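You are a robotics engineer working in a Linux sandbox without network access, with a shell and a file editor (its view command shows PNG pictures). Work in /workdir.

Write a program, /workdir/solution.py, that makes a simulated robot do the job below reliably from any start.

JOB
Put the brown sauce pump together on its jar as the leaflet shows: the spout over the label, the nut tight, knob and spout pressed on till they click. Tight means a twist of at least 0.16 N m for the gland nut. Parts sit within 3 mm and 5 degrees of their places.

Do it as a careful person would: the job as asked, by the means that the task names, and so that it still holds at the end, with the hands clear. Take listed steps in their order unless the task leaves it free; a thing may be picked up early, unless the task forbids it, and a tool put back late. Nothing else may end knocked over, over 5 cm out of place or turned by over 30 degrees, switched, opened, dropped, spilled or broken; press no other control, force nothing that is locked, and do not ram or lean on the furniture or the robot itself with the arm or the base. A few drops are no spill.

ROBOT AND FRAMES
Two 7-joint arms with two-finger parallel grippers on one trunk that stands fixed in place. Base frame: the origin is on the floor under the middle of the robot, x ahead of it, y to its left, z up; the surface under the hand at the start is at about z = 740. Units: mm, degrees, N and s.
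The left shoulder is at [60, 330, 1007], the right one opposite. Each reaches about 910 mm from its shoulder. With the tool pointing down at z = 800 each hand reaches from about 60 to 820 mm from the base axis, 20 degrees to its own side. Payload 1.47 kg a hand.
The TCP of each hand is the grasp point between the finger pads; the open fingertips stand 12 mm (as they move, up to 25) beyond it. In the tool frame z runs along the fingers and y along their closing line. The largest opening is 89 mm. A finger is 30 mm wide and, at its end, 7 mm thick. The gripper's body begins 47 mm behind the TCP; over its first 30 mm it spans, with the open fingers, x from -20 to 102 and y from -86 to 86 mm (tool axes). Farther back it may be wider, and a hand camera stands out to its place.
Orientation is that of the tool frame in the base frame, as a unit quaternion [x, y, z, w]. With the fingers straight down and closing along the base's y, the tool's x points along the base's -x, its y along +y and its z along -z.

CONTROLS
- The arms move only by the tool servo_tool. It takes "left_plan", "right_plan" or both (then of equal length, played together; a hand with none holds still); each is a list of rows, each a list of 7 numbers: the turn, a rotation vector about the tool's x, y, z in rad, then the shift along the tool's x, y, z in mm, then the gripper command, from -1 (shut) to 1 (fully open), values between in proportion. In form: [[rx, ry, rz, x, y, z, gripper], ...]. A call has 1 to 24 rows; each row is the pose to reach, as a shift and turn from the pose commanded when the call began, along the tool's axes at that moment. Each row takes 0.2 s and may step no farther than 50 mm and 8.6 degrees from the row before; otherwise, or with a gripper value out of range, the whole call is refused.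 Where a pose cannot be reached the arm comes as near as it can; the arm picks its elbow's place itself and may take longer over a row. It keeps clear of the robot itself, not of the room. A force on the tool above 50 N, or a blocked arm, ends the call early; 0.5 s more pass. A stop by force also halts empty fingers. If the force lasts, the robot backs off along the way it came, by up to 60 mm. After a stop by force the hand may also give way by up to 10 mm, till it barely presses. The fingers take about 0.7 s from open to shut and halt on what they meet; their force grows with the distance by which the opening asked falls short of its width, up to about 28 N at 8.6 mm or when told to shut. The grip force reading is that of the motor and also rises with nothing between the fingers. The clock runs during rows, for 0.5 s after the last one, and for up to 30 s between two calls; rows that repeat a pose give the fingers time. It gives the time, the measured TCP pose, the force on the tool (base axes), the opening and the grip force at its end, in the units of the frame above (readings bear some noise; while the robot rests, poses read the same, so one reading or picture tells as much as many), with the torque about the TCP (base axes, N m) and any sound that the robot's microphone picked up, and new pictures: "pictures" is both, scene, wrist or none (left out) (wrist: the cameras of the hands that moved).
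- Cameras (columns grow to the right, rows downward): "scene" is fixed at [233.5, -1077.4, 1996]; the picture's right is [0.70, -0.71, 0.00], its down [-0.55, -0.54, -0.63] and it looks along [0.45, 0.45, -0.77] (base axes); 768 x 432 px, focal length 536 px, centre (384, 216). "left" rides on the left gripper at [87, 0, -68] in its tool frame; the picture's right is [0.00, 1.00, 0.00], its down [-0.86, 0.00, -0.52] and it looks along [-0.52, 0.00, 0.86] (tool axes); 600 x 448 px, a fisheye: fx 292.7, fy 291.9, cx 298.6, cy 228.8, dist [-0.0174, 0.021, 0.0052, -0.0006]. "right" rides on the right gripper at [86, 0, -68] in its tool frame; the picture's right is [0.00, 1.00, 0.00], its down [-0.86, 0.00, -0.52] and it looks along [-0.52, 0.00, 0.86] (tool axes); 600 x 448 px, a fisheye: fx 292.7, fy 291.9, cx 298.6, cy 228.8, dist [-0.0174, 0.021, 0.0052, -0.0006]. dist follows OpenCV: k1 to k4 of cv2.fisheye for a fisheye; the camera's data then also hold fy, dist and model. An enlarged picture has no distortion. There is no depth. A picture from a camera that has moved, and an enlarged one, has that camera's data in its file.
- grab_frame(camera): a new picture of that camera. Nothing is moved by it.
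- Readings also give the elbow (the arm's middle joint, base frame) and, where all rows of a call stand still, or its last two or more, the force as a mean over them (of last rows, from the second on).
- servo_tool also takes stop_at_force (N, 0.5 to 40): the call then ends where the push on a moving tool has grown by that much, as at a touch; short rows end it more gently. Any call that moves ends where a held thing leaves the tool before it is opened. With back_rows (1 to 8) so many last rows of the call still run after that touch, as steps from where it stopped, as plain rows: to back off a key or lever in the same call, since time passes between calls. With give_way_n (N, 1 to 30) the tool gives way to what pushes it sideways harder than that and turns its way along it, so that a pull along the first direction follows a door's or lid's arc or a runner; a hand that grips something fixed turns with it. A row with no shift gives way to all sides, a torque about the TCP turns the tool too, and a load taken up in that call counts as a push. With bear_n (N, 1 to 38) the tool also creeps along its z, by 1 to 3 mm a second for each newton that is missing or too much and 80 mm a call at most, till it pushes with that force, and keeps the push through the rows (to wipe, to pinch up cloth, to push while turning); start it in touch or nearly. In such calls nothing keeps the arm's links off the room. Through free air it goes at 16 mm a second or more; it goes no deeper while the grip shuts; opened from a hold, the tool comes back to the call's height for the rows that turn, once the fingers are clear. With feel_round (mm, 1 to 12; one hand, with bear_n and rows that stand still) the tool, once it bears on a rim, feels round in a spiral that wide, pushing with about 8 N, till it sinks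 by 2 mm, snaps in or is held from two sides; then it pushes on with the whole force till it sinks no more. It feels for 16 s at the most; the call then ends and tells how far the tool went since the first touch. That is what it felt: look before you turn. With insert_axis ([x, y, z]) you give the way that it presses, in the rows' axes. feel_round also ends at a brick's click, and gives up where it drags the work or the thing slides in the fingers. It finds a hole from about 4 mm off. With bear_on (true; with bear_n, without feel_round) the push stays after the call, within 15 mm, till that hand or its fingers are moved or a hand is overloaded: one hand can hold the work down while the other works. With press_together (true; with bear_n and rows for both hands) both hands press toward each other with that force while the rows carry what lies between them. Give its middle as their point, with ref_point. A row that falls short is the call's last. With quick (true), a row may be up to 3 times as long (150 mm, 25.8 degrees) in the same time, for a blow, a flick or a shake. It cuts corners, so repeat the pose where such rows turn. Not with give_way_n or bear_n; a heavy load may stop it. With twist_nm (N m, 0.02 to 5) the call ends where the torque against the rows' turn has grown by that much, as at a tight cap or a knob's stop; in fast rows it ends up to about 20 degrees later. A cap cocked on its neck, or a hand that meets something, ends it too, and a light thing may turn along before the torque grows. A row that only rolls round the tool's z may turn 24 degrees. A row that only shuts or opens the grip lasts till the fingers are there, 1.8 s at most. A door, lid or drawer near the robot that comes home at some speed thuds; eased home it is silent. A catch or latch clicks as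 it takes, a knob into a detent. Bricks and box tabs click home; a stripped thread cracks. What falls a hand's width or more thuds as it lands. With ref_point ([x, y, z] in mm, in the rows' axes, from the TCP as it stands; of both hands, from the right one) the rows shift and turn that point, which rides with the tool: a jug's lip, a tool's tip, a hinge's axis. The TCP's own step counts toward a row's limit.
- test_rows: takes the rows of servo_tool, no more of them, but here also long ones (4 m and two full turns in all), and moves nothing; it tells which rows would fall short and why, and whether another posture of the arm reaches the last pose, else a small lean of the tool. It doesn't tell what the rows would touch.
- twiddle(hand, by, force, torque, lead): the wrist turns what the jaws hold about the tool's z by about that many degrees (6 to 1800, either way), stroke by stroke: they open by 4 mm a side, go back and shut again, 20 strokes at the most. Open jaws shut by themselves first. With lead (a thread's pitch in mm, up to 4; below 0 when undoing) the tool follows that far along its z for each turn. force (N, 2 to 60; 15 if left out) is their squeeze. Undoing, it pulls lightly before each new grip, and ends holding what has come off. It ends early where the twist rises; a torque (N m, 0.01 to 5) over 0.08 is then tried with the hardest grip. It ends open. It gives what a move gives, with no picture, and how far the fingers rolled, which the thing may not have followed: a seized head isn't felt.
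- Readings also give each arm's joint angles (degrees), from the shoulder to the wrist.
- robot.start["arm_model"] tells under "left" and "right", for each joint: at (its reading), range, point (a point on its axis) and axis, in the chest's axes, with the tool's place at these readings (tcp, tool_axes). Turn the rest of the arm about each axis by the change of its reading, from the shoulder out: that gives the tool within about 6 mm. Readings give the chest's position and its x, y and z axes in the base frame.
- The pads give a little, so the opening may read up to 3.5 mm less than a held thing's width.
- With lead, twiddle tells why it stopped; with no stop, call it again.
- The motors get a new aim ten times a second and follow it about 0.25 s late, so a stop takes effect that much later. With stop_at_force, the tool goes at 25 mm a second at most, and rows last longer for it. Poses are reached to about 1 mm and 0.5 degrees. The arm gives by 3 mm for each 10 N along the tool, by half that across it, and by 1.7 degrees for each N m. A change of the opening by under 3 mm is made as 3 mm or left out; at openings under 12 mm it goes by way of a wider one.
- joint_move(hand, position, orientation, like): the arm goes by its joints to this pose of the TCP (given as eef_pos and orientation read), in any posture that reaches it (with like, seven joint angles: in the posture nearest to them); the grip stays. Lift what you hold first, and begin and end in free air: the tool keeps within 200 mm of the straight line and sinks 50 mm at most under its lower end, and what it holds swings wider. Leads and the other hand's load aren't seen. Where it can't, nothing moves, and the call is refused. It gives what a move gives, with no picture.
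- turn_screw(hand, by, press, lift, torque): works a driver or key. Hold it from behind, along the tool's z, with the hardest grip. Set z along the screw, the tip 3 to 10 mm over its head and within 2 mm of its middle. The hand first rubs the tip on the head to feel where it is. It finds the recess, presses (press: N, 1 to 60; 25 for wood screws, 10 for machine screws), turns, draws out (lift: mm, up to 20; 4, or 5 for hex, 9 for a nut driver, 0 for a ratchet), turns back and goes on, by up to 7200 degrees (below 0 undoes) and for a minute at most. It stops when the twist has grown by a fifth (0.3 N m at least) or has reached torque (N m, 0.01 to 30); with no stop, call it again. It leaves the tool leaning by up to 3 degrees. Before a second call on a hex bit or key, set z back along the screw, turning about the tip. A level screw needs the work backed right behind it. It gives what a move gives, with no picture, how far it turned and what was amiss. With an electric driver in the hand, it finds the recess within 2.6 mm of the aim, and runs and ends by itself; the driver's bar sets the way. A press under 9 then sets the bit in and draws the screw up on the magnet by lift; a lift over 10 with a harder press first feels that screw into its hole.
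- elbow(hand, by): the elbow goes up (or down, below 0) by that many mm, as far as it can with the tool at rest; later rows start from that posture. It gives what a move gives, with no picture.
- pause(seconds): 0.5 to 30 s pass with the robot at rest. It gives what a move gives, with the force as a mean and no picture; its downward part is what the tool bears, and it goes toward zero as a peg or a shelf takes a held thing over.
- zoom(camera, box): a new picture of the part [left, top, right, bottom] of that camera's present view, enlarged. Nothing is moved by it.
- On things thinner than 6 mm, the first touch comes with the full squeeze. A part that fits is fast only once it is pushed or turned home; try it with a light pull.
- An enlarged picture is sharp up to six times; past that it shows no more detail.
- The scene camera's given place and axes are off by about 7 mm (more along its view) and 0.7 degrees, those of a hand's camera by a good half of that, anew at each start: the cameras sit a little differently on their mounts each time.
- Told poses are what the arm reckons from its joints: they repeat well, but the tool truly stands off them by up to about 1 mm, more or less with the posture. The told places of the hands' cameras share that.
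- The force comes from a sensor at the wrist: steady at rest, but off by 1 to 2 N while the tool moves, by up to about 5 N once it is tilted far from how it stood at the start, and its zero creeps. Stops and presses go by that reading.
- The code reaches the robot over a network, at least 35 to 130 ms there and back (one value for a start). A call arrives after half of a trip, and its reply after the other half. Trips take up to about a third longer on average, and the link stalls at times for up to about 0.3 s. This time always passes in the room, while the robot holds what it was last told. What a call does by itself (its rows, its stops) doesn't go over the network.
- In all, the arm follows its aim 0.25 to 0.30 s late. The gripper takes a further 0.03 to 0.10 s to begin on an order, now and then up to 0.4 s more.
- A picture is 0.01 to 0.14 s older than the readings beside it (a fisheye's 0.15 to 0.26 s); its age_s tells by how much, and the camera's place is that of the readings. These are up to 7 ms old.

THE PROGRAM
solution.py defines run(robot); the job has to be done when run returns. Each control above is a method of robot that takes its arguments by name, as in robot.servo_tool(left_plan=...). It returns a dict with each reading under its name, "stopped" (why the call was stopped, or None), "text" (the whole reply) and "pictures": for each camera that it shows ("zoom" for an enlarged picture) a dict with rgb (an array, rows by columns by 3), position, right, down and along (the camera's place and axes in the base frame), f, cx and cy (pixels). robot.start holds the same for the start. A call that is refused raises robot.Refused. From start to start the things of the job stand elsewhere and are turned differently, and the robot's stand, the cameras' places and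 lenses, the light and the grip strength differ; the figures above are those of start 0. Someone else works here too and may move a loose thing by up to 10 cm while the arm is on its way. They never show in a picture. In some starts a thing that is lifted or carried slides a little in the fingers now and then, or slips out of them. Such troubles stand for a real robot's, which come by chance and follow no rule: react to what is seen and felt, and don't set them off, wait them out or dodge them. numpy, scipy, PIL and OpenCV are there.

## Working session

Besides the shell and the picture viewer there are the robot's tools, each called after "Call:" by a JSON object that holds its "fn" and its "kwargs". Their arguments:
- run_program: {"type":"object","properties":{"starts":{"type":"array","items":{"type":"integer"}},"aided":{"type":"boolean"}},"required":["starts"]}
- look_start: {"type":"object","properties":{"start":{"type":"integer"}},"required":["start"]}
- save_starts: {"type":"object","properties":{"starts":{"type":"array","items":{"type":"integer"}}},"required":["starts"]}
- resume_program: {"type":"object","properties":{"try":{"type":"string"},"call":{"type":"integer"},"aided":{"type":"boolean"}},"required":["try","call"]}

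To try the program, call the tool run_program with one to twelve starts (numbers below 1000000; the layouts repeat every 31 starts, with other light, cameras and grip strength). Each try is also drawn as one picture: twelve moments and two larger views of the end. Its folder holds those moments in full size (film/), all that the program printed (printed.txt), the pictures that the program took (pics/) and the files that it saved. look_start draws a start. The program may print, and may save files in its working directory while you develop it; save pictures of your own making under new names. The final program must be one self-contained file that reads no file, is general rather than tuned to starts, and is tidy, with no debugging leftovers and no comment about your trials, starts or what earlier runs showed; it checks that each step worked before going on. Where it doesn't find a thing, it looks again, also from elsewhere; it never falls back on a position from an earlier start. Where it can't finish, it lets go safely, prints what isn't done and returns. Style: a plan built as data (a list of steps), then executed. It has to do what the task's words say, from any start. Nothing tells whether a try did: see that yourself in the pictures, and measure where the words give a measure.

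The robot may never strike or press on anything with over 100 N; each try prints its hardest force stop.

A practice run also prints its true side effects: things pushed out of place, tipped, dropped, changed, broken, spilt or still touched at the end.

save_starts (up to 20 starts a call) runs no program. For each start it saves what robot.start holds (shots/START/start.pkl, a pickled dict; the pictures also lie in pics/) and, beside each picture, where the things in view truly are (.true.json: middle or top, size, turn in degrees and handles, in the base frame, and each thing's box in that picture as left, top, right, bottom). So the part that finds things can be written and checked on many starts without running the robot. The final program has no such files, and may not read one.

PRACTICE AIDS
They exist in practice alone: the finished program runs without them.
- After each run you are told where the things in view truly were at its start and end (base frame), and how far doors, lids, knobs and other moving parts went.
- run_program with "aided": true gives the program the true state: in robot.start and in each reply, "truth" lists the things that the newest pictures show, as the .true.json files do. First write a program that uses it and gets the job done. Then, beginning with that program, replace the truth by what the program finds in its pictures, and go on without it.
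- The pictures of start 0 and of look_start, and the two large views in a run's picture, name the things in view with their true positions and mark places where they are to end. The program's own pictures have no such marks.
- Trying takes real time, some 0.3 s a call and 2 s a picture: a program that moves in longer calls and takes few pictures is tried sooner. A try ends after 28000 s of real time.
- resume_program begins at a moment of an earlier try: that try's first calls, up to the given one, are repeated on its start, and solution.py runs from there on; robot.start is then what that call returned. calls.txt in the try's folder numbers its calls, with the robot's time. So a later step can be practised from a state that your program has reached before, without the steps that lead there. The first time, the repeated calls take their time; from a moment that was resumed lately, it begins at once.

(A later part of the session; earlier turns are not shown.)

```bash
cd /workdir; cat dev/b_hand.py; cat dev/c_things.py
```

```text
# ---------------------------------------------------------------- hands

class Setback(Exception):
    """Something has not worked out; the step may be tried again."""


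class Hand:
    """One arm with its gripper and camera."""

    FULL_OPENING = 89.0
    CARRYING_STEP = 10.0  # mm a row
    LEANS = (-28, 75)     # how far it may lean close above the table
    POSTURE = [20, -20, -15, 120, -5, 78, -150]
    GIVE = np.array([0.15, 0.15, 0.3])  # mm for each N, along the tool's axes

    def __init__(self, robot, name):
        self.robot, self.name = robot, name
        self.side = 1 if name == "left" else -1
        self.shoulder = np.array([60.0, 330.0 * self.side, 1007.0])
        self.doubt = np.array([1, 1, 4, 0.5, 0.5, 0])  # what a fit has to allow for till the camera's mount is measured
        self.lens = robot.start["pictures"][name]
        self.part = self.hold = None  # what it holds, and that thing's pose in the tool's frame
        self.ready = False            # whether that thing can be fitted as it is held
        self.clicked = False          # whether a click has been heard since it took that thing
        self.twisted = False          # whether the arm has crept into an awkward posture
        self.read(robot.start, 1.0)
        self.opening = self.FULL_OPENING if self.width > 85 else 0.0 if self.squeeze > 10 else self.width
        axes = np.stack([self.lens[k] for k in ("right", "down", "along")], 1)
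        self.mount = self.pose.inverse() * Pose(self.lens["position"], Rotation.from_matrix(axes).as_matrix())

    def read(self, reply, trust):
        """Takes a reply's readings, and draws the reckoned commanded pose toward them by the share trust."""
        self.clicked |= any("snap" in line or "click" in line for line in reply["text"].splitlines() if "heard" in line)
        orientation = Rotation.from_quat(reply[self.name + "_orientation"])
        self.pose = Pose(reply[self.name + "_eef_pos"], orientation.as_matrix())
        self.force = np.array(reply[self.name + "_force"], float)
        self.twisted |= abs(reply[self.name + "_joint angles"][2]) > 45
        self.width, self.squeeze = reply[self.name + "_grip_width"], reply[self.name + "_grip_force"]
        unloaded = self.pose * Pose(-self.GIVE * (self.force @ self.pose.R))
        aim = getattr(self, "aim", unloaded)
        self.aim = aim.nudged(aim.step_to(unloaded) * (trust if aim.distance(unloaded) < 2.5 else 1.0))
        return reply

    def bearing(self, point):
        """The direction of a point from the shoulder."""
        return np.degrees(np.arctan2(point[1] - self.shoulder[1], point[0] - self.shoulder[0]))

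    def easy_yaw(self, point):
        """A yaw that the wrist reaches over a point, with the camera on the robot's side of it."""
        return self.side * max(20.0, self.side * self.bearing(point) + 25.0)

    def above(self, point, height):
        return pointing_down([*point[:2], height], self.easy_yaw(point))

    def winding(self, pose):
        """How far the wrist is turned from the middle of its range at a pose."""
        return wrap(pose.yaw - self.bearing(pose.p) - 168.0 * self.side)

    def yaw_of(self, pose):
        """A pose's yaw, counted through the range that the wrist turns in."""
        return self.winding(pose) + self.bearing(pose.p) + 168.0 * self.side

    def reach_left(self, pose):
        """How much farther from the shoulder the tool could stand."""
        wrist = pose([0, 0, -247]) - self.shoulder
        return 76.0 + np.sqrt(max(645.0 ** 2 - wrist[2] ** 2, 0.0)) - np.hypot(*wrist[:2])

    def within_reach(self, pose):
        return pose.shifted(unit((self.shoulder - pose.p) * [1, 1, 0]) * max(0.0, 12.0 - self.reach_left(pose)))

    def raised(self, pose, height):
        """The pose at this height or above, drawn in as far as the reach asks for."""
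        return self.within_reach(pose.shifted(UP * max(height - pose.p[2], 0)))

    def outline(self, opening):
        """Points on the fingers, their links, the camera and the wrist, in the tool's frame."""
        tip = fingertip(opening)
        fingers = [(x, side * (opening / 2 + y), z) for x in (-15, 0, 15) for side in (1, -1)
                   for y, z in ((0, tip), (7, tip), (15, tip - 10), (22, -8), (41, -47))]
        body = [(x, y, z) for y in (-25, 0, 25)
                for x, z in ((-20, -47), (20, -47), (60, -47), (102, -50), (110, -80), (-52, -78), (-52, -112))]
        return np.vstack([fingers, body, *(ring(48, z) for z in range(-110, -300, -35))])

    @property
    def points(self):
        """Points on the hand and on what it holds, in the tool's frame."""
        return np.vstack([self.outline(self.part.width), self.hold(self.part.points)]) if self.part else self.outline(0)

    def hang(self, pose):
        """How far the hand and what it holds reach below the TCP at a pose."""
        return -(self.points @ pose.R[2]).min()

    @property
    def emptied(self):
        """Whether the fingers have closed farther than the held thing allows."""
        return bool(self.part) and self.width < self.part.width - 4

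    def suits(self, part, hold):
        """Whether a part that is held so could be fitted. Held by its side, the spout suits one arm only."""
        return part is not SPOUT or self.side * hold.R[2, 0] > -0.5

    def play(self, poses, **options):
        """Sends poses as rows, with the present opening."""
        grip = float(np.clip(2 * self.opening / self.FULL_OPENING - 1, -1, 1))
        for first in range(0, len(poses), 24):
            steps = [self.aim.inverse() * pose for pose in poses[first:first + 24]]
            rows = [[*Rotation.from_matrix(s.R).as_rotvec().tolist(), *s.p.tolist(), grip] for s in steps]
            reply = self.robot.servo_tool(**{self.name + "_plan": rows}, **options)
            self.aim = poses[first + len(rows) - 1]
            self.read(reply, 1.0 if reply["stopped"] or "bear_n" in options or "give_way_n" in options else 0.35)
            if reply["stopped"]:
                break
            if "out of reach" in reply["text"] and self.aim.distance(poses[first + len(rows) - 1]) > 1:
                self.twisted = True
                raise Setback(f"the {self.name} arm does not reach that far")
        return reply

    def line(self, start, end, step, swing):
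        """The poses along a straight line, turning the way that the wrist's range allows."""
        spin = self.yaw_of(end) - self.yaw_of(start)
        lean = Rotation.from_matrix((turn([0, 0, spin]) @ start.R).T @ end.R).as_rotvec(degrees=True)
        count = int(max(np.linalg.norm(end.p - start.p) / step, (abs(spin) + np.linalg.norm(lean)) / swing)) + 1
        return [Pose(start.p + (end.p - start.p) * t, turn([0, 0, spin * t]) @ start.R @ turn(lean * t))
                for t in np.arange(1, count + 1) / count]

    def move(self, *targets, step=40.0, swing=7.5, **options):
        """Goes through the targets; True if it got there. A stop that the options don't ask for is a setback."""
        if self.part:
            step, swing = min(step, self.CARRYING_STEP), min(swing, 5.0)
        poses = [pose for a, b in zip((self.aim, *targets), targets) for pose in self.line(a, b, step, swing)]
        stopped = self.play(poses, **options)["stopped"]
        if self.emptied:
            raise Setback(f"the {self.part.name} has slipped out of the fingers")
        if stopped and not options:
            raise Setback(f"the {self.name} arm was stopped: {stopped}")
        return not stopped

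    def shift(self, by, **options):
        return self.move(self.aim.shifted(by), **options)

    def settle(self, target, tolerance=0.35):
        """Goes to a pose and corrects till the readings agree with it."""
        self.move(target, step=10)
        for _ in range(6):
            if apart(self.pose.p, target.p) < tolerance:
                break
            self.move(target)

    def unwind(self, target):
        """Goes to a pose by the joints, into the posture from which the wrist turns freely."""
        self.read(self.robot.joint_move(hand=self.name, position=target.p.tolist(), like=self.POSTURE,
                                        orientation=Rotation.from_matrix(target.R).as_quat().tolist()), 1.0)
        self.twisted = False

    def open_to(self, opening):
        self.opening = opening
        return self.play([self.aim])

    def rest(self, seconds=0.5):
        return self.read(self.robot.pause(seconds=seconds), 0.0)

    def look(self, point=None, radius=None):
        """A picture at rest: the whole view, or enlarged to show a ball of this radius round the point."""
        self.rest()
        if point is None:
            picture = self.robot.grab_frame(camera=self.name)["pictures"][self.name]
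        else:
            seen = (self.pose * self.mount).inverse()(point)
            half = int(np.clip(radius * self.lens["f"] / np.linalg.norm(seen), 50, 150))
            size = np.array(self.lens["rgb"].shape[1::-1])
            u, v = np.clip(project(self.lens, seen), half, size - half).astype(int).tolist()
            box = [u - half, v - half, u + half, v + half]
            picture = self.robot.zoom(camera=self.name, box=box)["pictures"]["zoom"]
        return View(picture, self.pose, self.mount, self.width)


# ---------------------------------------------------------------- the things of the job

TABLE = 740.0
FALLEN = 28.0  # a thing that tilts more than this no longer stands


@dataclass(frozen=True, eq=False)
class Thing:
    """A thing in its own frame: the origin is under its middle, and z is up as the leaflet shows it."""

    name: str
    shapes: tuple
    radius: float
    height: float
    colour: tuple = None        # its colour ...
    patch: np.ndarray = None    # ... at these points where it stands
    flank: np.ndarray = None    # ... and at these where it has fallen over
    period: float = 0.0         # the turn after which it looks the same; 0 if it is round
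    wobble: float = 0.0         # how far it may lean where it is kept, in degrees
    support: float = 0.6        # the share of its edges that a true sighting shows
    width: float = 0.0          # the opening at which it is held
    tips: tuple = (0, 0, 0)     # where the fingertips come to
    rocks: tuple = (0, 0)       # how far it may tip between the fingers, sideways and forward, in degrees
    soft: bool = False
    rests: tuple = (0,)         # the tilts at which it can come to rest
    waist: float = 0.0          # the height at which it is taken when it has fallen over
    holes: tuple = ()           # a board's holes and pegs

    @property
    def opening(self):
        """How far the fingers open to take it and to let it go."""
        return max(2 * self.radius if self.soft else self.width, 12) + 16

    @cached_property
    def points(self):
        """Points all over it."""
        eyes = 900 * np.vstack([np.eye(3), -np.eye(3)]) + 5
        return np.vstack([[0, 0, 0]] + [tuple(shape.edges(eye, 5.0))[0] for shape in self.shapes for eye in eyes])

    @cached_property
    def marks(self):
        """The points at which a picture of it shows corners."""
        if not isinstance(self.shapes[0], Block):
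            return self.points
        beyond = np.abs(self.points[1:, :2]) > self.shapes[0].core[:2] + 0.1
        return np.vstack([self.points[1:][beyond[:, 0] == beyond[:, 1]], *(ring(8, 0) + hole for hole in self.holes)])

    @cached_property
    def middle(self):
        return (self.points.min(0) + self.points.max(0)) / 2

    @cached_property
    def size(self):
        """The radius of the ball round its middle that holds it."""
        return np.linalg.norm(self.points - self.middle, axis=1).max()

    def gap(self, points):
        """How far points, given in its frame, lie from it."""
        if isinstance(self.shapes[0], Block):
            level = self.shapes[0].outside(points)
        else:
            level = np.hypot(*(points - self.middle).T[:2]) - self.radius
        return np.maximum(level, np.abs(points[:, 2] - self.height / 2) - self.height / 2)

    def coloured_at(self, pose):
        """The points that show its colour in a pose, if there are any."""
        return self.patch if pose.tilt < FALLEN else self.flank

    def belied(self, pose, view):
        """Whether a view lacks its colour where a pose would put it. Things without a flank vary too much."""
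        points = self.coloured_at(pose)
        if self.flank is None or points is None:
            return False
        return view.sample(view.likeness(self.colour), view.pixels(pose(points))).mean() < 0.1

    def mismatch(self, one, other):
        """How far its foot or its top moves between two poses."""
        ends = [[0, 0, 0], [0, 0, self.height]]
        return np.linalg.norm(one(ends) - other(ends), axis=1).max()

    def resting(self, point, tilt):
        """The poses in which it rests at a tilt, with its middle over a point of a level surface."""
        tilted = Pose(R=turn([0, tilt, 0]))
        pose = tilted.shifted(point - [*tilted(self.middle)[:2], tilted(self.points)[:, 2].min()])
        count = int(np.clip(1.1 * self.size, 24, 60)) if tilt % 180 or self.period else 1
        return pose.turned(np.arange(count) * 360 / count, self.middle)


SPOUT_PATH = (
    (0, 0, 27.6),
    *((0, 13.6 * (np.cos(a) - 1), 57.4 + 13.6 * np.sin(a)) for a in np.radians([0, 22, 45, 68, 90])),
    *((0, -49.9 - 14.2 * np.sin(a), 56.8 + 14.2 * np.cos(a)) for a in np.radians([0, 23, 47, 70])),
    (0, -68, 48.5))

PEG_BOARD = Thing(
    "peg board", (Block(110, 140, 9, 0, 20),),
    radius=178, height=20, colour=(87, 111, 127), patch=ring(95, 20), period=180,
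    holes=((55, 0, 20), (55, 0, 35), (55, 90, 20), (-55, 101, 20)))
DRYING_BOARD = Thing(
    "drying board", (Block(110, 140, 9, 0, 20),),
    radius=178, height=20, colour=(87, 111, 127), patch=ring(95, 20), period=180,
    holes=((50, -90, 20), (-50, -100, 20)))
JAR = Thing(
    "jar", (Block(52.5, 67.5, 8.5, 1, 95, 4.8),),
    radius=86, height=95, colour=(184, 167, 129), patch=ring(35, 94), period=180, support=0.45, width=5)
LID = Thing(
    "lid", (Block(54, 69, 9, 8.4, 11.2),
            Turned((16, 11.2), (19.7, 11.2), (18.8, 28), (16, 28), at=(0, 22, 0)),
            Turned((6, 11.2), (10.3, 11.2), (10.3, 23.8), (6, 23.8), at=(0, -40, 0))),
    radius=88, height=28, colour=(152, 144, 125), patch=ring(48, 11.2), period=360, support=0.5,
    width=40, tips=(0, 22, 14), rocks=(0, 1))
SEAL = Thing(
    "seal", (Turned((13.4, 0), (15.5, 0), (15.5, 8.4), (18.6, 8.4), (18.6, 10.5), (13.4, 10.5)),),
    radius=18.6, height=10.5, colour=(181, 82, 70), patch=ring(16, 10.5), flank=ring(16, 5), support=0.75,
    width=10.5, tips=(0, 0, 4), soft=True, rests=(0, 70, 180), waist=5)
BARREL = Thing(
    "barrel", (Turned((4, 0), (11.2, 0), (12.7, 2), (12.7, 100.3), (18.1, 100.3), (18.1, 103.1), (12.7, 103.1),
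                      (12.7, 115), (9.6, 115), (9.6, 4)),),
    radius=18.1, height=115, colour=(16, 15, 12), patch=ring(4, 115), support=0.55,
    width=25, tips=(0, 0, 104.8), rocks=(0, 1), rests=(0, 87), waist=60)
BALL = Thing(
    "ball", (Sphere(7),),
    radius=7, height=14, colour=(110, 98, 80), patch=ring(2.5, 13), flank=ring(2.5, 13), support=0.65,
    width=14, tips=(0, 0, 3.5))
SPRING = Thing(
    "spring", (Turned((7.3, 1.8), (8.8, 1.8), (8.8, 59), (7.3, 59)),),
    radius=9, height=60, support=0.65,
    width=18, tips=(0, 0, 41), rocks=(0, 1), rests=(0, 90), waist=30)
PLUNGER = Thing(
    "plunger", (Turned((0, 0), (9.05, 0), (9.05, 13.2), (5, 13.2), (5, 97.4), (3.8, 99), (0, 99)),),
    radius=9, height=99, colour=(238, 235, 208), flank=ring(5, 6.5), wobble=2.0, support=0.65,
    width=10, tips=(0, 0, 78), rocks=(0, 1), rests=(0, 93), waist=55)
GUIDE = Thing(
    "rod guide", (Turned((5.55, 0), (9.1, 0), (9.1, 7.2), (12.85, 7.2), (12.85, 15.55), (5.55, 15.55)),),
    radius=12.85, height=15.55, colour=(238, 235, 208), patch=ring(9, 15.55), flank=ring(8, 11), support=0.75,
    width=25.6, tips=(0, 0, 8), rests=(0, 62, 90, 180), waist=11)
NUT = Thing(
    "gland nut", (Turned((20, 0), (24.8, 0), (24.8, 37), (24.2, 37), (24.2, 40), (6, 40), (6, 36), (20, 36),
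                         plain=(3,)),),
    radius=25, height=40, colour=(54, 52, 46), patch=ring(16, 40),
    width=49.4, tips=(0, 0, 24), rests=(0, 90, 180), waist=20)
KNOB = Thing(
    "knob", (Turned((5, 0), (11, 0), (11, 12), (18.95, 15), (18.95, 22.8), (17, 25.6), (10, 27.5), (0, 28), (0, 15)),),
    radius=19, height=28, colour=(112, 67, 43), patch=ring(10, 27), flank=ring(10, 18), support=0.75,
    width=37.8, tips=(0, 0, 13), rocks=(3, 1.5), rests=(0, 62, 90, 180), waist=18.5)
SPOUT = Thing(
    "spout", (Turned((0, 0), (5.6, 0), (5.6, 10.4), (9.5, 10.4), (9.5, 26.6), (5, 27.6), (0, 27.6), plain=(5,)),
              Pipe(5, *SPOUT_PATH)),
    radius=45, height=76, period=360, wobble=2.0, support=0.65,
    width=10, tips=(0, -3, 54), rocks=(0, 1), rests=(-96, 96), waist=46)

# Where the boards' pegs and holes hold the parts, in the boards' frames.
HOMES = {
    LID: (DRYING_BOARD, Pose([20, 45, 20])),
    BALL: (DRYING_BOARD, Pose([50, -90, 27])),
    SEAL: (PEG_BOARD, Pose([-70, -100, 20])),
    GUIDE: (PEG_BOARD, Pose([0, -100, 20])),
    KNOB: (PEG_BOARD, Pose([68, -95, 20])),
    NUT: (PEG_BOARD, Pose([-50, -25, 20])),
    SPRING: (PEG_BOARD, Pose([55, 0, 20])),
    PLUNGER: (PEG_BOARD, Pose([55, 90, 6])),
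    SPOUT: (PEG_BOARD, Pose([-55, 101, 11.5], turn([9, 0, 0]))),
}
```

```bash
cd /workdir; sed -n 1,440p dev/d_job.py
```

```text
# ---------------------------------------------------------------- the job

WORK_SPOT = np.array([395.0, 35.0, TABLE])
JAR_YAW = -90.0  # the label faces the robot
ENTERED = 4.5    # a part that has come this far past a rim is inside it
TWIST = 0.3      # N m on the nut
PRESS = 30.0     # N; the most that a push fit gets
ATTEMPTS = 10    # at each step
SEARCHES = 3     # how often the whole table is searched in vain before a part is given up
MOUNT_SLACK = np.array([4, 4, 4, 0.5, 0.5, 0.5])

# The offsets by which a part feels round for its opening. The aim is least sure along the camera's view, which is x.
PROBES = sorted((np.array([0.6 * (i + j % 2 / 2), 0.52 * j, 0]) for i in range(-4, 5) for j in range(-3, 4)),
                key=lambda offset: np.hypot(offset[0], 1.6 * offset[1]))[:25]

Area = namedtuple("Area", "near far right")


@dataclass(frozen=True)
class Fitting:
    """How a part goes in. Each place is a host and a point for the part's foot, in that host's frame."""

    seat: tuple         # the place where it belongs
    gates: tuple        # the place of each rim that it has to pass, from the top down
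    drop: float = 0.0   # how far above its seat it is let go
    click: bool = False
    sighting: tuple = (0, 0, 45)  # from the first gate to where it is held for aiming


FITTINGS = {
    LID: Fitting((JAR, (0, 0, 87)), [(JAR, (0, 0, 95))], sighting=(0, 110, 45)),
    SEAL: Fitting((LID, (0, 22, 20.3)), [(LID, (0, 22, 28))], drop=4),
    BARREL: Fitting((LID, (0, 22, -69.3)), [(SEAL, (0, 0, 10.5))]),
    BALL: Fitting((BARREL, (0, 0, 4)), [(BARREL, (0, 0, 115))], drop=108.5),
    SPRING: Fitting((BARREL, (0, 0, 6.3)), [(BARREL, (0, 0, 115))], drop=71),
    PLUNGER: Fitting((BARREL, (0, 0, 66.3)), [(BARREL, (0, 0, 115))]),
    GUIDE: Fitting((BARREL, (0, 0, 107.8)), [(PLUNGER, (0, 0, 99)), (BARREL, (0, 0, 115))]),
    NUT: Fitting((LID, (0, 22, 26)), [(PLUNGER, (0, 0, 63))], sighting=(0, 0, 115)),
    KNOB: Fitting((PLUNGER, (0, 0, 87)), [(PLUNGER, (0, 0, 99))], click=True, sighting=(0, 0, 55)),
    SPOUT: Fitting((LID, (0, -40, 13.4)), [(LID, (0, -40, 23.8))], click=True, sighting=(-30, 0, 70)),
}
SUNK = (BALL, SPRING)         # the parts that drop to the bottom of the barrel
TIGHT_NUT = Pose([0, 22, 20])  # in the lid's frame


class Job:
    def __init__(self, robot):
        self.robot = robot
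        self.hands = self.left, self.right = Hand(robot, "left"), Hand(robot, "right")
        self.poses = {}    # where each thing was last known to be
        self.astray = {}   # the parts that may lie anyhow, with the point at which they were let go or lost
        self.built = []    # the jar and what has been put on it
        self.area = None   # the free part of the table: its near edge, the leaflet's foot and its right end
        self.balked = []   # the grips that the hand was stopped on its way to
        self.to_click = {part for part, fitting in FITTINGS.items() if fitting.click}
        self.setbacks = 0  # in the present step; choices vary more with each
        self.vain_searches = 0

    # ---- room to move

    def others(self, hand):
        """Points all over the known things that a hand does not hold."""
        known = [pose(thing.points) for thing, pose in self.poses.items() if thing is not hand.part]
        return np.vstack([WORK_SPOT, *known])

    def skyline(self, hand, *poses):
        """The height at which a hand, with what it holds, passes over everything."""
        return max(self.others(hand)[:, 2].max(), 860.0) + 22.0 + max(hand.hang(pose) for pose in poses)

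    def floor(self, points):
        """The height of the table, board or lid under each point."""
        levels = np.full(len(points), TABLE)
        for thing in (PEG_BOARD, DRYING_BOARD, *self.built[1:2]):
            for shape in thing.shapes:
                levels[shape.outside(self.poses[thing].inverse()(points)) < 1.5] = self.poses[thing].p[2] + shape.top
        return levels

    def room(self, points, *ignored):
        """The least distance from the points to the known things and to the sides of the free area, which lean away."""
        x, y, z = points.T
        gaps = [(np.minimum(self.area.far - x, y - self.area.right) + (z - TABLE) / 3).min()]
        for thing, pose in self.poses.items():
            if thing not in ignored:
                gaps.append(thing.gap(pose.inverse()(points)).min())
        return min(gaps)

    def low_route(self, hand, target):
        """The way for a held part: rising no sooner and no farther than the things on the way ask for."""
        things, own = self.others(hand), hand.points
        things = things[things[:, 2] > TABLE + 22]
        line, route, height = hand.line(hand.aim, target, 19, 9.5), [], hand.aim.p[2]
        for here, ahead in zip([hand.aim] + line, line):
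            offsets = own @ ahead.R.T
            radii, distances = np.hypot(*offsets[:, :2].T), np.hypot(*(things - here.p)[:, :2].T)
            order = np.argsort(distances)
            highest = np.maximum.accumulate(np.r_[TABLE + 20, things[order, 2]])
            tops = highest[np.searchsorted(distances[order], radii + 35)]
            needed = (tops - offsets[:, 2] + 15 + 0.2 * np.minimum(radii, 100)).max()
            if needed > max(height, here.p[2]):
                route.append(hand.raised(here, needed))
            height = max(height, needed)
            route.append(hand.raised(ahead, height))
        return route

    def travel(self, hand, target):
        """Goes up, across, and down to the target."""
        if hand.part:
            hand.move(*self.low_route(hand, target), target)
        else:
            height = max(self.skyline(hand, hand.aim, target), min(hand.aim.p[2], target.p[2]))
            line = [hand.aim] + hand.line(hand.aim, target, 115, 21)
            hand.move(*(hand.raised(pose, height) for pose in line), target)

    def park(self, hand):
        place = hand.above([380, 400 * hand.side], 1050)
        if hand.aim.distance(place) > 10:
            self.travel(hand, place)
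        if hand.twisted:
            with suppress(self.robot.Refused):
                hand.unwind(place)

    def partner(self, hand):
        return self.right if hand is self.left else self.left

    def take_turn(self, hand):
        """Gives one hand the room."""
        self.park(self.partner(hand))
        if hand.twisted:
            self.park(hand)
        return hand

    def hand_for(self, point):
        return self.take_turn(self.left if point[1] > 60 else self.right)

    def hover(self, hand, pose):
        """Goes to a pose for looking, or as much higher as the things below ask for."""
        pose = hand.within_reach(pose)
        while self.room(pose(hand.outline(hand.opening)), hand.part) < 15:
            pose = hand.within_reach(pose.shifted(10 * UP))
        self.travel(hand, pose)

    # ---- finding things

    def screens(self, thing, hand=None):
        """What may hide a thing from a hand's camera."""
        others = [(other.shapes, self.poses[other]) for other in self.built if other is not thing]
        return others + ([(hand.part.shapes, hand.pose * hand.hold)] if hand and hand.part else [])

    def note(self, thing, pose):
        """Records a thing's pose; what rides on it goes along."""
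        riders = [part for part, (board, _) in HOMES.items() if board is thing and part not in self.built]
        if thing in self.built[:2]:
            riders = self.built
        change = pose * self.poses[thing].inverse()
        for rider in riders:
            self.poses[rider] = change * self.poses[rider]
        self.poses[thing] = pose
        self.astray.pop(thing, None)

    def recognise(self, hand, thing, guess):
        """The pose of a thing near the guess, from a close look where the hand stands; None if it isn't there."""
        view = hand.look(guess([0, 0, thing.height / 2]), max(thing.radius, thing.height / 2) + 25)
        screens = self.screens(thing, hand)
        yaws = np.arange(-8, 9, 2) if thing.period else [0]
        slack = hand.doubt + [2, 2, 1 if thing.radius > 50 else 0, thing.wobble, thing.wobble, 2 if thing.period else 0]
        step, reach = (1.5, 2.2) if thing.period else (1.0, 1.6)
        options = []
        for score, pose in sweep(thing, view, guess.turned(yaws), 20, step, 2, screens):
            fit = fit_edges(thing.shapes, pose, [view], slack, reach + hand.doubt[2] / 3, screens)
            if fit.support >= thing.support and not thing.belied(fit.pose, view):
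                options.append((score + fit.support - 0.01 * min(apart(fit.pose.p, guess.p), 5), fit.pose))
        return best(options) if options else None

    def inspect(self, hand, thing, guess):
        yaw = guess.yaw - 90 if thing is SPOUT else hand.easy_yaw(guess.p)
        lowest = self.skyline(hand, pointing_down(guess.p)) if hand.part else 885
        height = max(guess.p[2] + thing.height + 80, lowest)
        self.hover(hand, pointing_down([*guess.p[:2], height], yaw) * Pose([-20, 0, 0]))
        return self.recognise(hand, thing, guess)

    def candidates(self, hand, thing):
        """Likely poses of a thing: where it was, and then what views of the surroundings suggest."""
        yield self.poses[thing]
        for shift in ([-40, 0, 0], [-40, 90 * hand.side, 0], [-120, -50 * hand.side, 0]):
            last = self.poses[thing]
            self.hover(hand, hand.above(last.p + shift, 1060))
            view = hand.look()
            poses = last.turned(range(-45, 46, 4) if thing.period else [0])
            step = np.clip(thing.radius / 10, 1.5, 5)
            for _, pose in sweep(thing, view, poses, 140, step, 2, self.screens(thing, hand)):
                yield pose

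    def find(self, hand, thing):
        for guess in self.candidates(hand, thing):
            pose = self.inspect(hand, thing, guess)
            if pose:
                self.note(thing, pose)
                return pose
        raise Setback(f"the {thing.name} is not to be seen")

    def survey(self):
        """Finds the boards, the jar and the barrel from above."""
        shift = np.r_[np.random.uniform(-40, 40, 2), 0] if self.poses else np.zeros(3)
        views = {}
        for hand, y in ((self.left, 330), (self.right, -160)):
            hand.opening = hand.FULL_OPENING
            hand.unwind(pointing_down(shift + [500, y, 1130], 10 * hand.side))
            views[hand] = hand.look()
        board_yaws = np.arange(-135, -44, 3)
        self.poses = {}
        for thing, hands, middle, radius, yaws, step in (
                (DRYING_BOARD, [self.left], [640, 310], 200, board_yaws, 6),
                (PEG_BOARD, [self.right], [630, -160], 200, board_yaws, 6),
                (JAR, self.hands, [630, 80], 200, np.arange(0, 180, 5), 5),
                (BARREL, [self.left], [470, 400], 230, [0], 2.5)):
            poses = Pose([*middle, TABLE]).turned(yaws)
            found = [result for hand in hands for result in sweep(thing, views[hand], poses, radius, step, 1)]
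            if not found:
                raise Setback(f"the {thing.name} is not to be seen")
            self.poses[thing] = best(found)
        for part, (board, home) in HOMES.items():
            self.poses[part] = self.poses[board] * home
        x, y, _ = self.poses[DRYING_BOARD].p
        self.area = Area(near=x - 430, far=x + 175, right=y - 880)

    def true_camera(self, thing):
        """Measures how a camera sits on its hand, by looking at a round thing from five sides."""
        hand = self.hand_for(self.poses[thing].p)
        hand.opening = hand.FULL_OPENING
        told, level = hand.mount, self.poses[thing].p[2]
        start = self.poses[thing] = upright([*self.find(hand, thing).p[:2], level])
        top = UP * thing.height
        views, spots, x = [], [], np.zeros(8)

        def residuals(x):
            misses = [(view.pixels(start.p + top + [*x[6:], 0], told.nudged(x[:6])) - spot)
                      * np.linalg.norm(view.eye - start.p - top) / view.lens["f"] for view, spot in zip(views, spots)]
            return np.r_[np.concatenate(misses) / 0.4, x[:6] / MOUNT_SLACK]

        for turned, height, sideways in ((0, 140, 0), (0, 40, 0), (90, 100, 60), (180, 140, 0), (180, 40, 0)):
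            place = start.shifted([*x[6:], 0])
            tool = pointing_down(place.p + top + UP * height, hand.easy_yaw(place.p) + turned * hand.side)
            hand.move(hand.within_reach(tool * Pose([0, sideways, 0])))
            view = hand.look(place.p + top, 40)
            view.mount = told.nudged(x[:6])
            found = sweep(thing, view, [place], 22, 1.0, 1)
            if not found:
                raise Setback(f"the {thing.name} is no longer in its place")
            views.append(view)
            spots.append(view.pixels(found[0][1].p + top))
            x = least_squares(residuals, x).x
        views[0].mount, place = told.nudged(x[:6]), start.shifted([*x[6:], 0])
        fit = fit_edges(thing.shapes, place, views, [2, 2, 0, 0, 0, 0], 1.2, mount_slack=MOUNT_SLACK)
        if fit.support < thing.support or np.abs(residuals(x)[:-6]).max() > 5:
            raise Setback(f"the views of the {thing.name} don't agree")
        hand.mount, hand.doubt, self.poses[thing] = views[0].mount, np.zeros(6), fit.pose

    # ---- parts that are not where they were

    def overview(self, point):
        hand = self.hand_for(point)
        hand.opening = hand.FULL_OPENING
        self.hover(hand, hand.above(point, 1050))
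        return hand.look()

    def see_board(self, board):
        """Measures anew where a board lies."""
        last = self.poses[board]
        view = self.overview(last.p)
        for _, pose in sweep(board, view, last.turned(range(-45, 46, 3)), 120, 5, 1):
            fit = fit_edges(board.shapes, pose, [view], [5, 5, 0, 0, 0, 3], 6)
            if fit.support > board.support:
                self.note(board, fit.pose)

    def leads(self, view, part):
        """Where a view shows something that is not accounted for and might be the part, the likeliest first."""
        for thing, pose in self.poses.items():
            if thing is not part:
                view.discount(pose(thing.points), 3)
                view.discount(pose(thing.marks), 9)
        span = np.arange(-220, 221, 4.0)
        grid = np.array([[x, y, 0] for x in span for y in span]) + [*view.eye[:2], 0]
        near = max(self.area.near, 210)
        grid = grid[(near < grid[:, 0]) & (grid[:, 0] < self.area.far) & (grid[:, 1] > self.area.right + 50)]
        grid[:, 2] = self.floor(grid)
        jar = self.poses[JAR].inverse()
        grid = grid[view.sees(grid) & ~hidden(JAR.shapes, jar(grid), jar(view.eye))]
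        strengths, leads = view.sample(view.corners(), view.pixels(grid))[:, 0], []
        for _ in range(5):
            k = strengths.argmax()
            slope = (view.eye - grid[k]) * [1, 1, 0] / (view.eye - grid[k])[2]
            rests = [pose.shifted(slope * (pose(part.middle) - grid[k])[2])
                     for tilt in part.rests for pose in part.resting(grid[k], tilt)]
            for score, pose in sweep(part, view, rests, part.size + 4, np.clip(part.size / 15, 1.5, 4), 1):
                leads.append((score * strengths[k], pose(part.middle)))
            strengths[np.linalg.norm(grid - grid[k], axis=1) < max(part.size, 20)] = 0
        return sorted((lead for lead in leads if lead[1][0] > near), key=lambda lead: -lead[0])

    def identify(self, part, point, views, expected):
        """The pose of a part near a point, however it lies, from close views; None if it isn't there."""
        levels = np.unique(self.floor(point + np.vstack([ring(0.7 * part.size, 0), [0, 0, 0]])))
        screens, spin, options = self.screens(part), 0 if part is BALL else 6, []

        def refine(pose, views, rise, lean, reach=2.5):
            return fit_edges(part.shapes, pose, views, [3, 3, rise, lean, lean, spin], reach, screens, part.middle)

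        near = [pose for pose in expected if apart(pose(part.middle), point) < 25]
        for order in (views, views[::-1]):
            starts = list(near) if order is views else []
            for tilts in ((0, 12, 25), (45, 65), (85, 105, 155)) if near else ():
                askew = [pose.turned_about(part.middle, turn([0, 0, heading]) @ [0, tilt, 0])
                         for pose, tilt in product(near, tilts) for heading in range(0, 360, 20 if tilt else 360)]
                starts += [pose for _, pose in sweep(part, order[0], askew, 15, 1.5, 2, screens)]
            for level, tilt in product(levels, part.rests):
                rests = part.resting(np.r_[point[:2], level], tilt)
                found = sweep(part, order[0], rests, 20, max(part.size / 45, 1.5), 3 if rests[1:] else 2, screens)
                starts += [pose for _, pose in found]
            for pose in starts:
                options.append((0.0, refine(pose, views, 0, 0)))
                if part is not BALL:
                    fit = refine(refine(refine(pose, order[:1], 1, 6).pose, order[:2], 6, 6, 3.0).pose, views, 6, 6)
                    points = fit.pose(part.points)
                    options.append((0.05 + 0.01 * min(abs((points[:, 2] - self.floor(points)).min()), 10), fit))
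        for _, fit in sorted(options, key=lambda option: option[1].count * (0.3 + option[0] - option[1].support)):
            seated = part.mismatch(fit.pose, self.seat(part)) < 8  # its host's edges look much like its own there
            needed = part.support * (1.05 if seated else 0.55 if part is SPRING else 0.78)
            unhidden = sum(len(shown_edges(part.shapes, fit.pose, view, 1.5)[0]) for view in views)
            belied = all(part.belied(fit.pose, view) for view in views)
            if fit.support > needed and (seated or fit.count > 0.45 * unhidden) and not belied:
                return fit.pose
        return None

    def examine(self, part, point, expected, again=False):
        """Looks for a part near a point from four sides."""
        hand = self.hand_for(point)
        hand.opening = hand.FULL_OPENING
        views = []
        for turned in (0, 20, 80, 100):
            tool = pointing_down(point + UP * (95 + 0.6 * part.height), hand.easy_yaw(point) + turned * hand.side)
            self.hover(hand, tool * Pose([-20, 0, 0]))
            views.append(hand.look(point, part.size + 25))
        pose = self.identify(part, point, views, expected)
        if pose and apart(pose(part.middle), point) > 18 and not again:  # seen only at the pictures' edge
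            return self.examine(part, pose(part.middle), expected, again=True)
        return pose

    def places_to_try(self, part, start, expected):
        """Where a part may have got to from a point: a place that it fits into, or what views of the table suggest."""
        if part in self.astray:
            yield from (pose(part.middle) for pose in expected if apart(pose(part.middle), start) < 30)
        weaker = []
        for station in [start] + sorted(product((380, 600), (-330, -110, 130, 380)), key=lambda s: apart(s, start)):
            leads = self.leads(self.overview(station[:2] + np.random.uniform(-8, 8, 2) * self.setbacks), part)
            yield from (point for merit, point in leads[:2] if merit > 0.1)
            weaker += leads
        yield from (point for _, point in sorted(weaker, key=lambda lead: -lead[0])[:16])

    def search(self, part):
        """Finds a part that has fallen or has been moved."""
        start = self.astray.get(part, self.poses[part].p)
        expected, tried = [self.poses[part], self.seat(part), *(self.place(*gate) for gate in FITTINGS[part].gates)], []
        if part in SUNK and self.lies_in_barrel(self.hand_for(self.seat(part).p), part):
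            return self.seat(part)
        for point in self.places_to_try(part, start, expected):
            if all(apart(point, other) > 12 for other in tried):
                tried.append(point)
                with suppress(Setback):
                    if pose := self.examine(part, point, expected):
                        return pose
        self.vain_searches += 1
        raise Setback(f"the {part.name} is not to be seen")

    def locate(self, part):
        """Looks for a loose part: where it was, where its board has got to, and then everywhere."""
        def in_place():
            hand = self.hand_for(self.poses[part].p)
            hand.opening = part.opening
            return self.inspect(hand, part, self.poses[part])

        pose = None if part in self.astray else in_place()
        if not pose:
            for board in (DRYING_BOARD, PEG_BOARD):
                self.see_board(board)
            self.find(self.hand_for(self.poses[JAR].p), self.base)
            pose = None if part in self.astray else in_place()
        self.note(part, pose or self.search(part))
        return self.poses[part]

    # ---- the jar

    def jar_route(self, jar):
        """The poses by which the jar slides out from between the boards, to a spot where it can be turned."""
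        rim = JAR.shapes[0].outline(10.0)[0] @ jar.R.T
        spots = [WORK_SPOT + [x, y, 0] for x in range(-20, 41, 10) for y in range(-80, 121, 10)]
        spot = max(spots, key=lambda p: min(self.room(p[None], JAR) - JAR.radius, 25) - 0.1 * apart(p, WORK_SPOT))
        bends = [(jar.p + spot) / 2 + [x, y, 0] for x in (-30, 0, 30) for y in range(-90, 91, 15)]

        def merit(bend):
            way = np.r_[np.linspace(jar.p, bend, 8)[1:], np.linspace(bend, spot, 8)]
            return min(self.room((way[:, None] + rim).reshape(-1, 3), JAR), 15) - 0.02 * apart(bend, (jar.p + spot) / 2)

        return [Pose(p, jar.R) for p in (max(bends, key=merit), spot)]

    def slide_jar(self, route, spins):
        """Takes the jar by a wall, slides it along the route and turns it by one of the spins."""
        jar, options = self.poses[JAR], []
        for hand in self.hands:
            for wall, yaw in (([50, 0], 90), ([-50, 0], 90), ([0, 65], 0), ([0, -65], 0)):
                for grip in (jar * pointing_down([*wall, 90], yaw + flip) for flip in (0, 180)):
                    for spin in spins:
                        swept = hand.bearing(route[-1].p) - hand.bearing(jar.p)
                        extent = max(abs(hand.winding(grip) + turned) for turned in (0, -swept, spin - swept))
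                        merit = min(hand.reach_left(grip), 60) - 0.05 * extent - 3 * max(extent - 125, 0)
                        options.append((merit, (hand, jar.inverse() * grip, spin)))
        hand, grip, spin = best(options)
        self.take_turn(hand)
        hand.opening = 30
        jar = self.find(hand, JAR)
        self.close_on(hand, JAR, jar * grip, 40)
        way = [pose * grip for pose in (jar, *route)]
        way += [route[-1].nudged([0, 0, 0, 0, 0, spin * share]) * grip for share in np.linspace(0, 1, 13)[1:]]
        hand.move(*(pose.shifted(UP) for pose in way), step=15, swing=5)
        self.let_go(hand, 40)

    def shows_label(self, hand):
        """Whether the label is on the jar's side toward the robot."""
        jar = self.poses[JAR]
        self.hover(hand, hand.above(jar([0, -95, 0]), TABLE + 160))
        view = hand.look(jar([0, -67, 50]), 70)

        def brightness(xs, zs):
            return view.brightness(jar([[x, -67.3, z] for x in xs for z in zs]))

        return brightness(range(-25, 26, 5), range(35, 66, 5)) < 0.7 * brightness(range(-35, 36, 5), (10, 14, 82, 86))

    def bring_jar(self):
        """Stands the jar where both hands reach it, with its label toward the robot."""
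        for _ in range(6):
```

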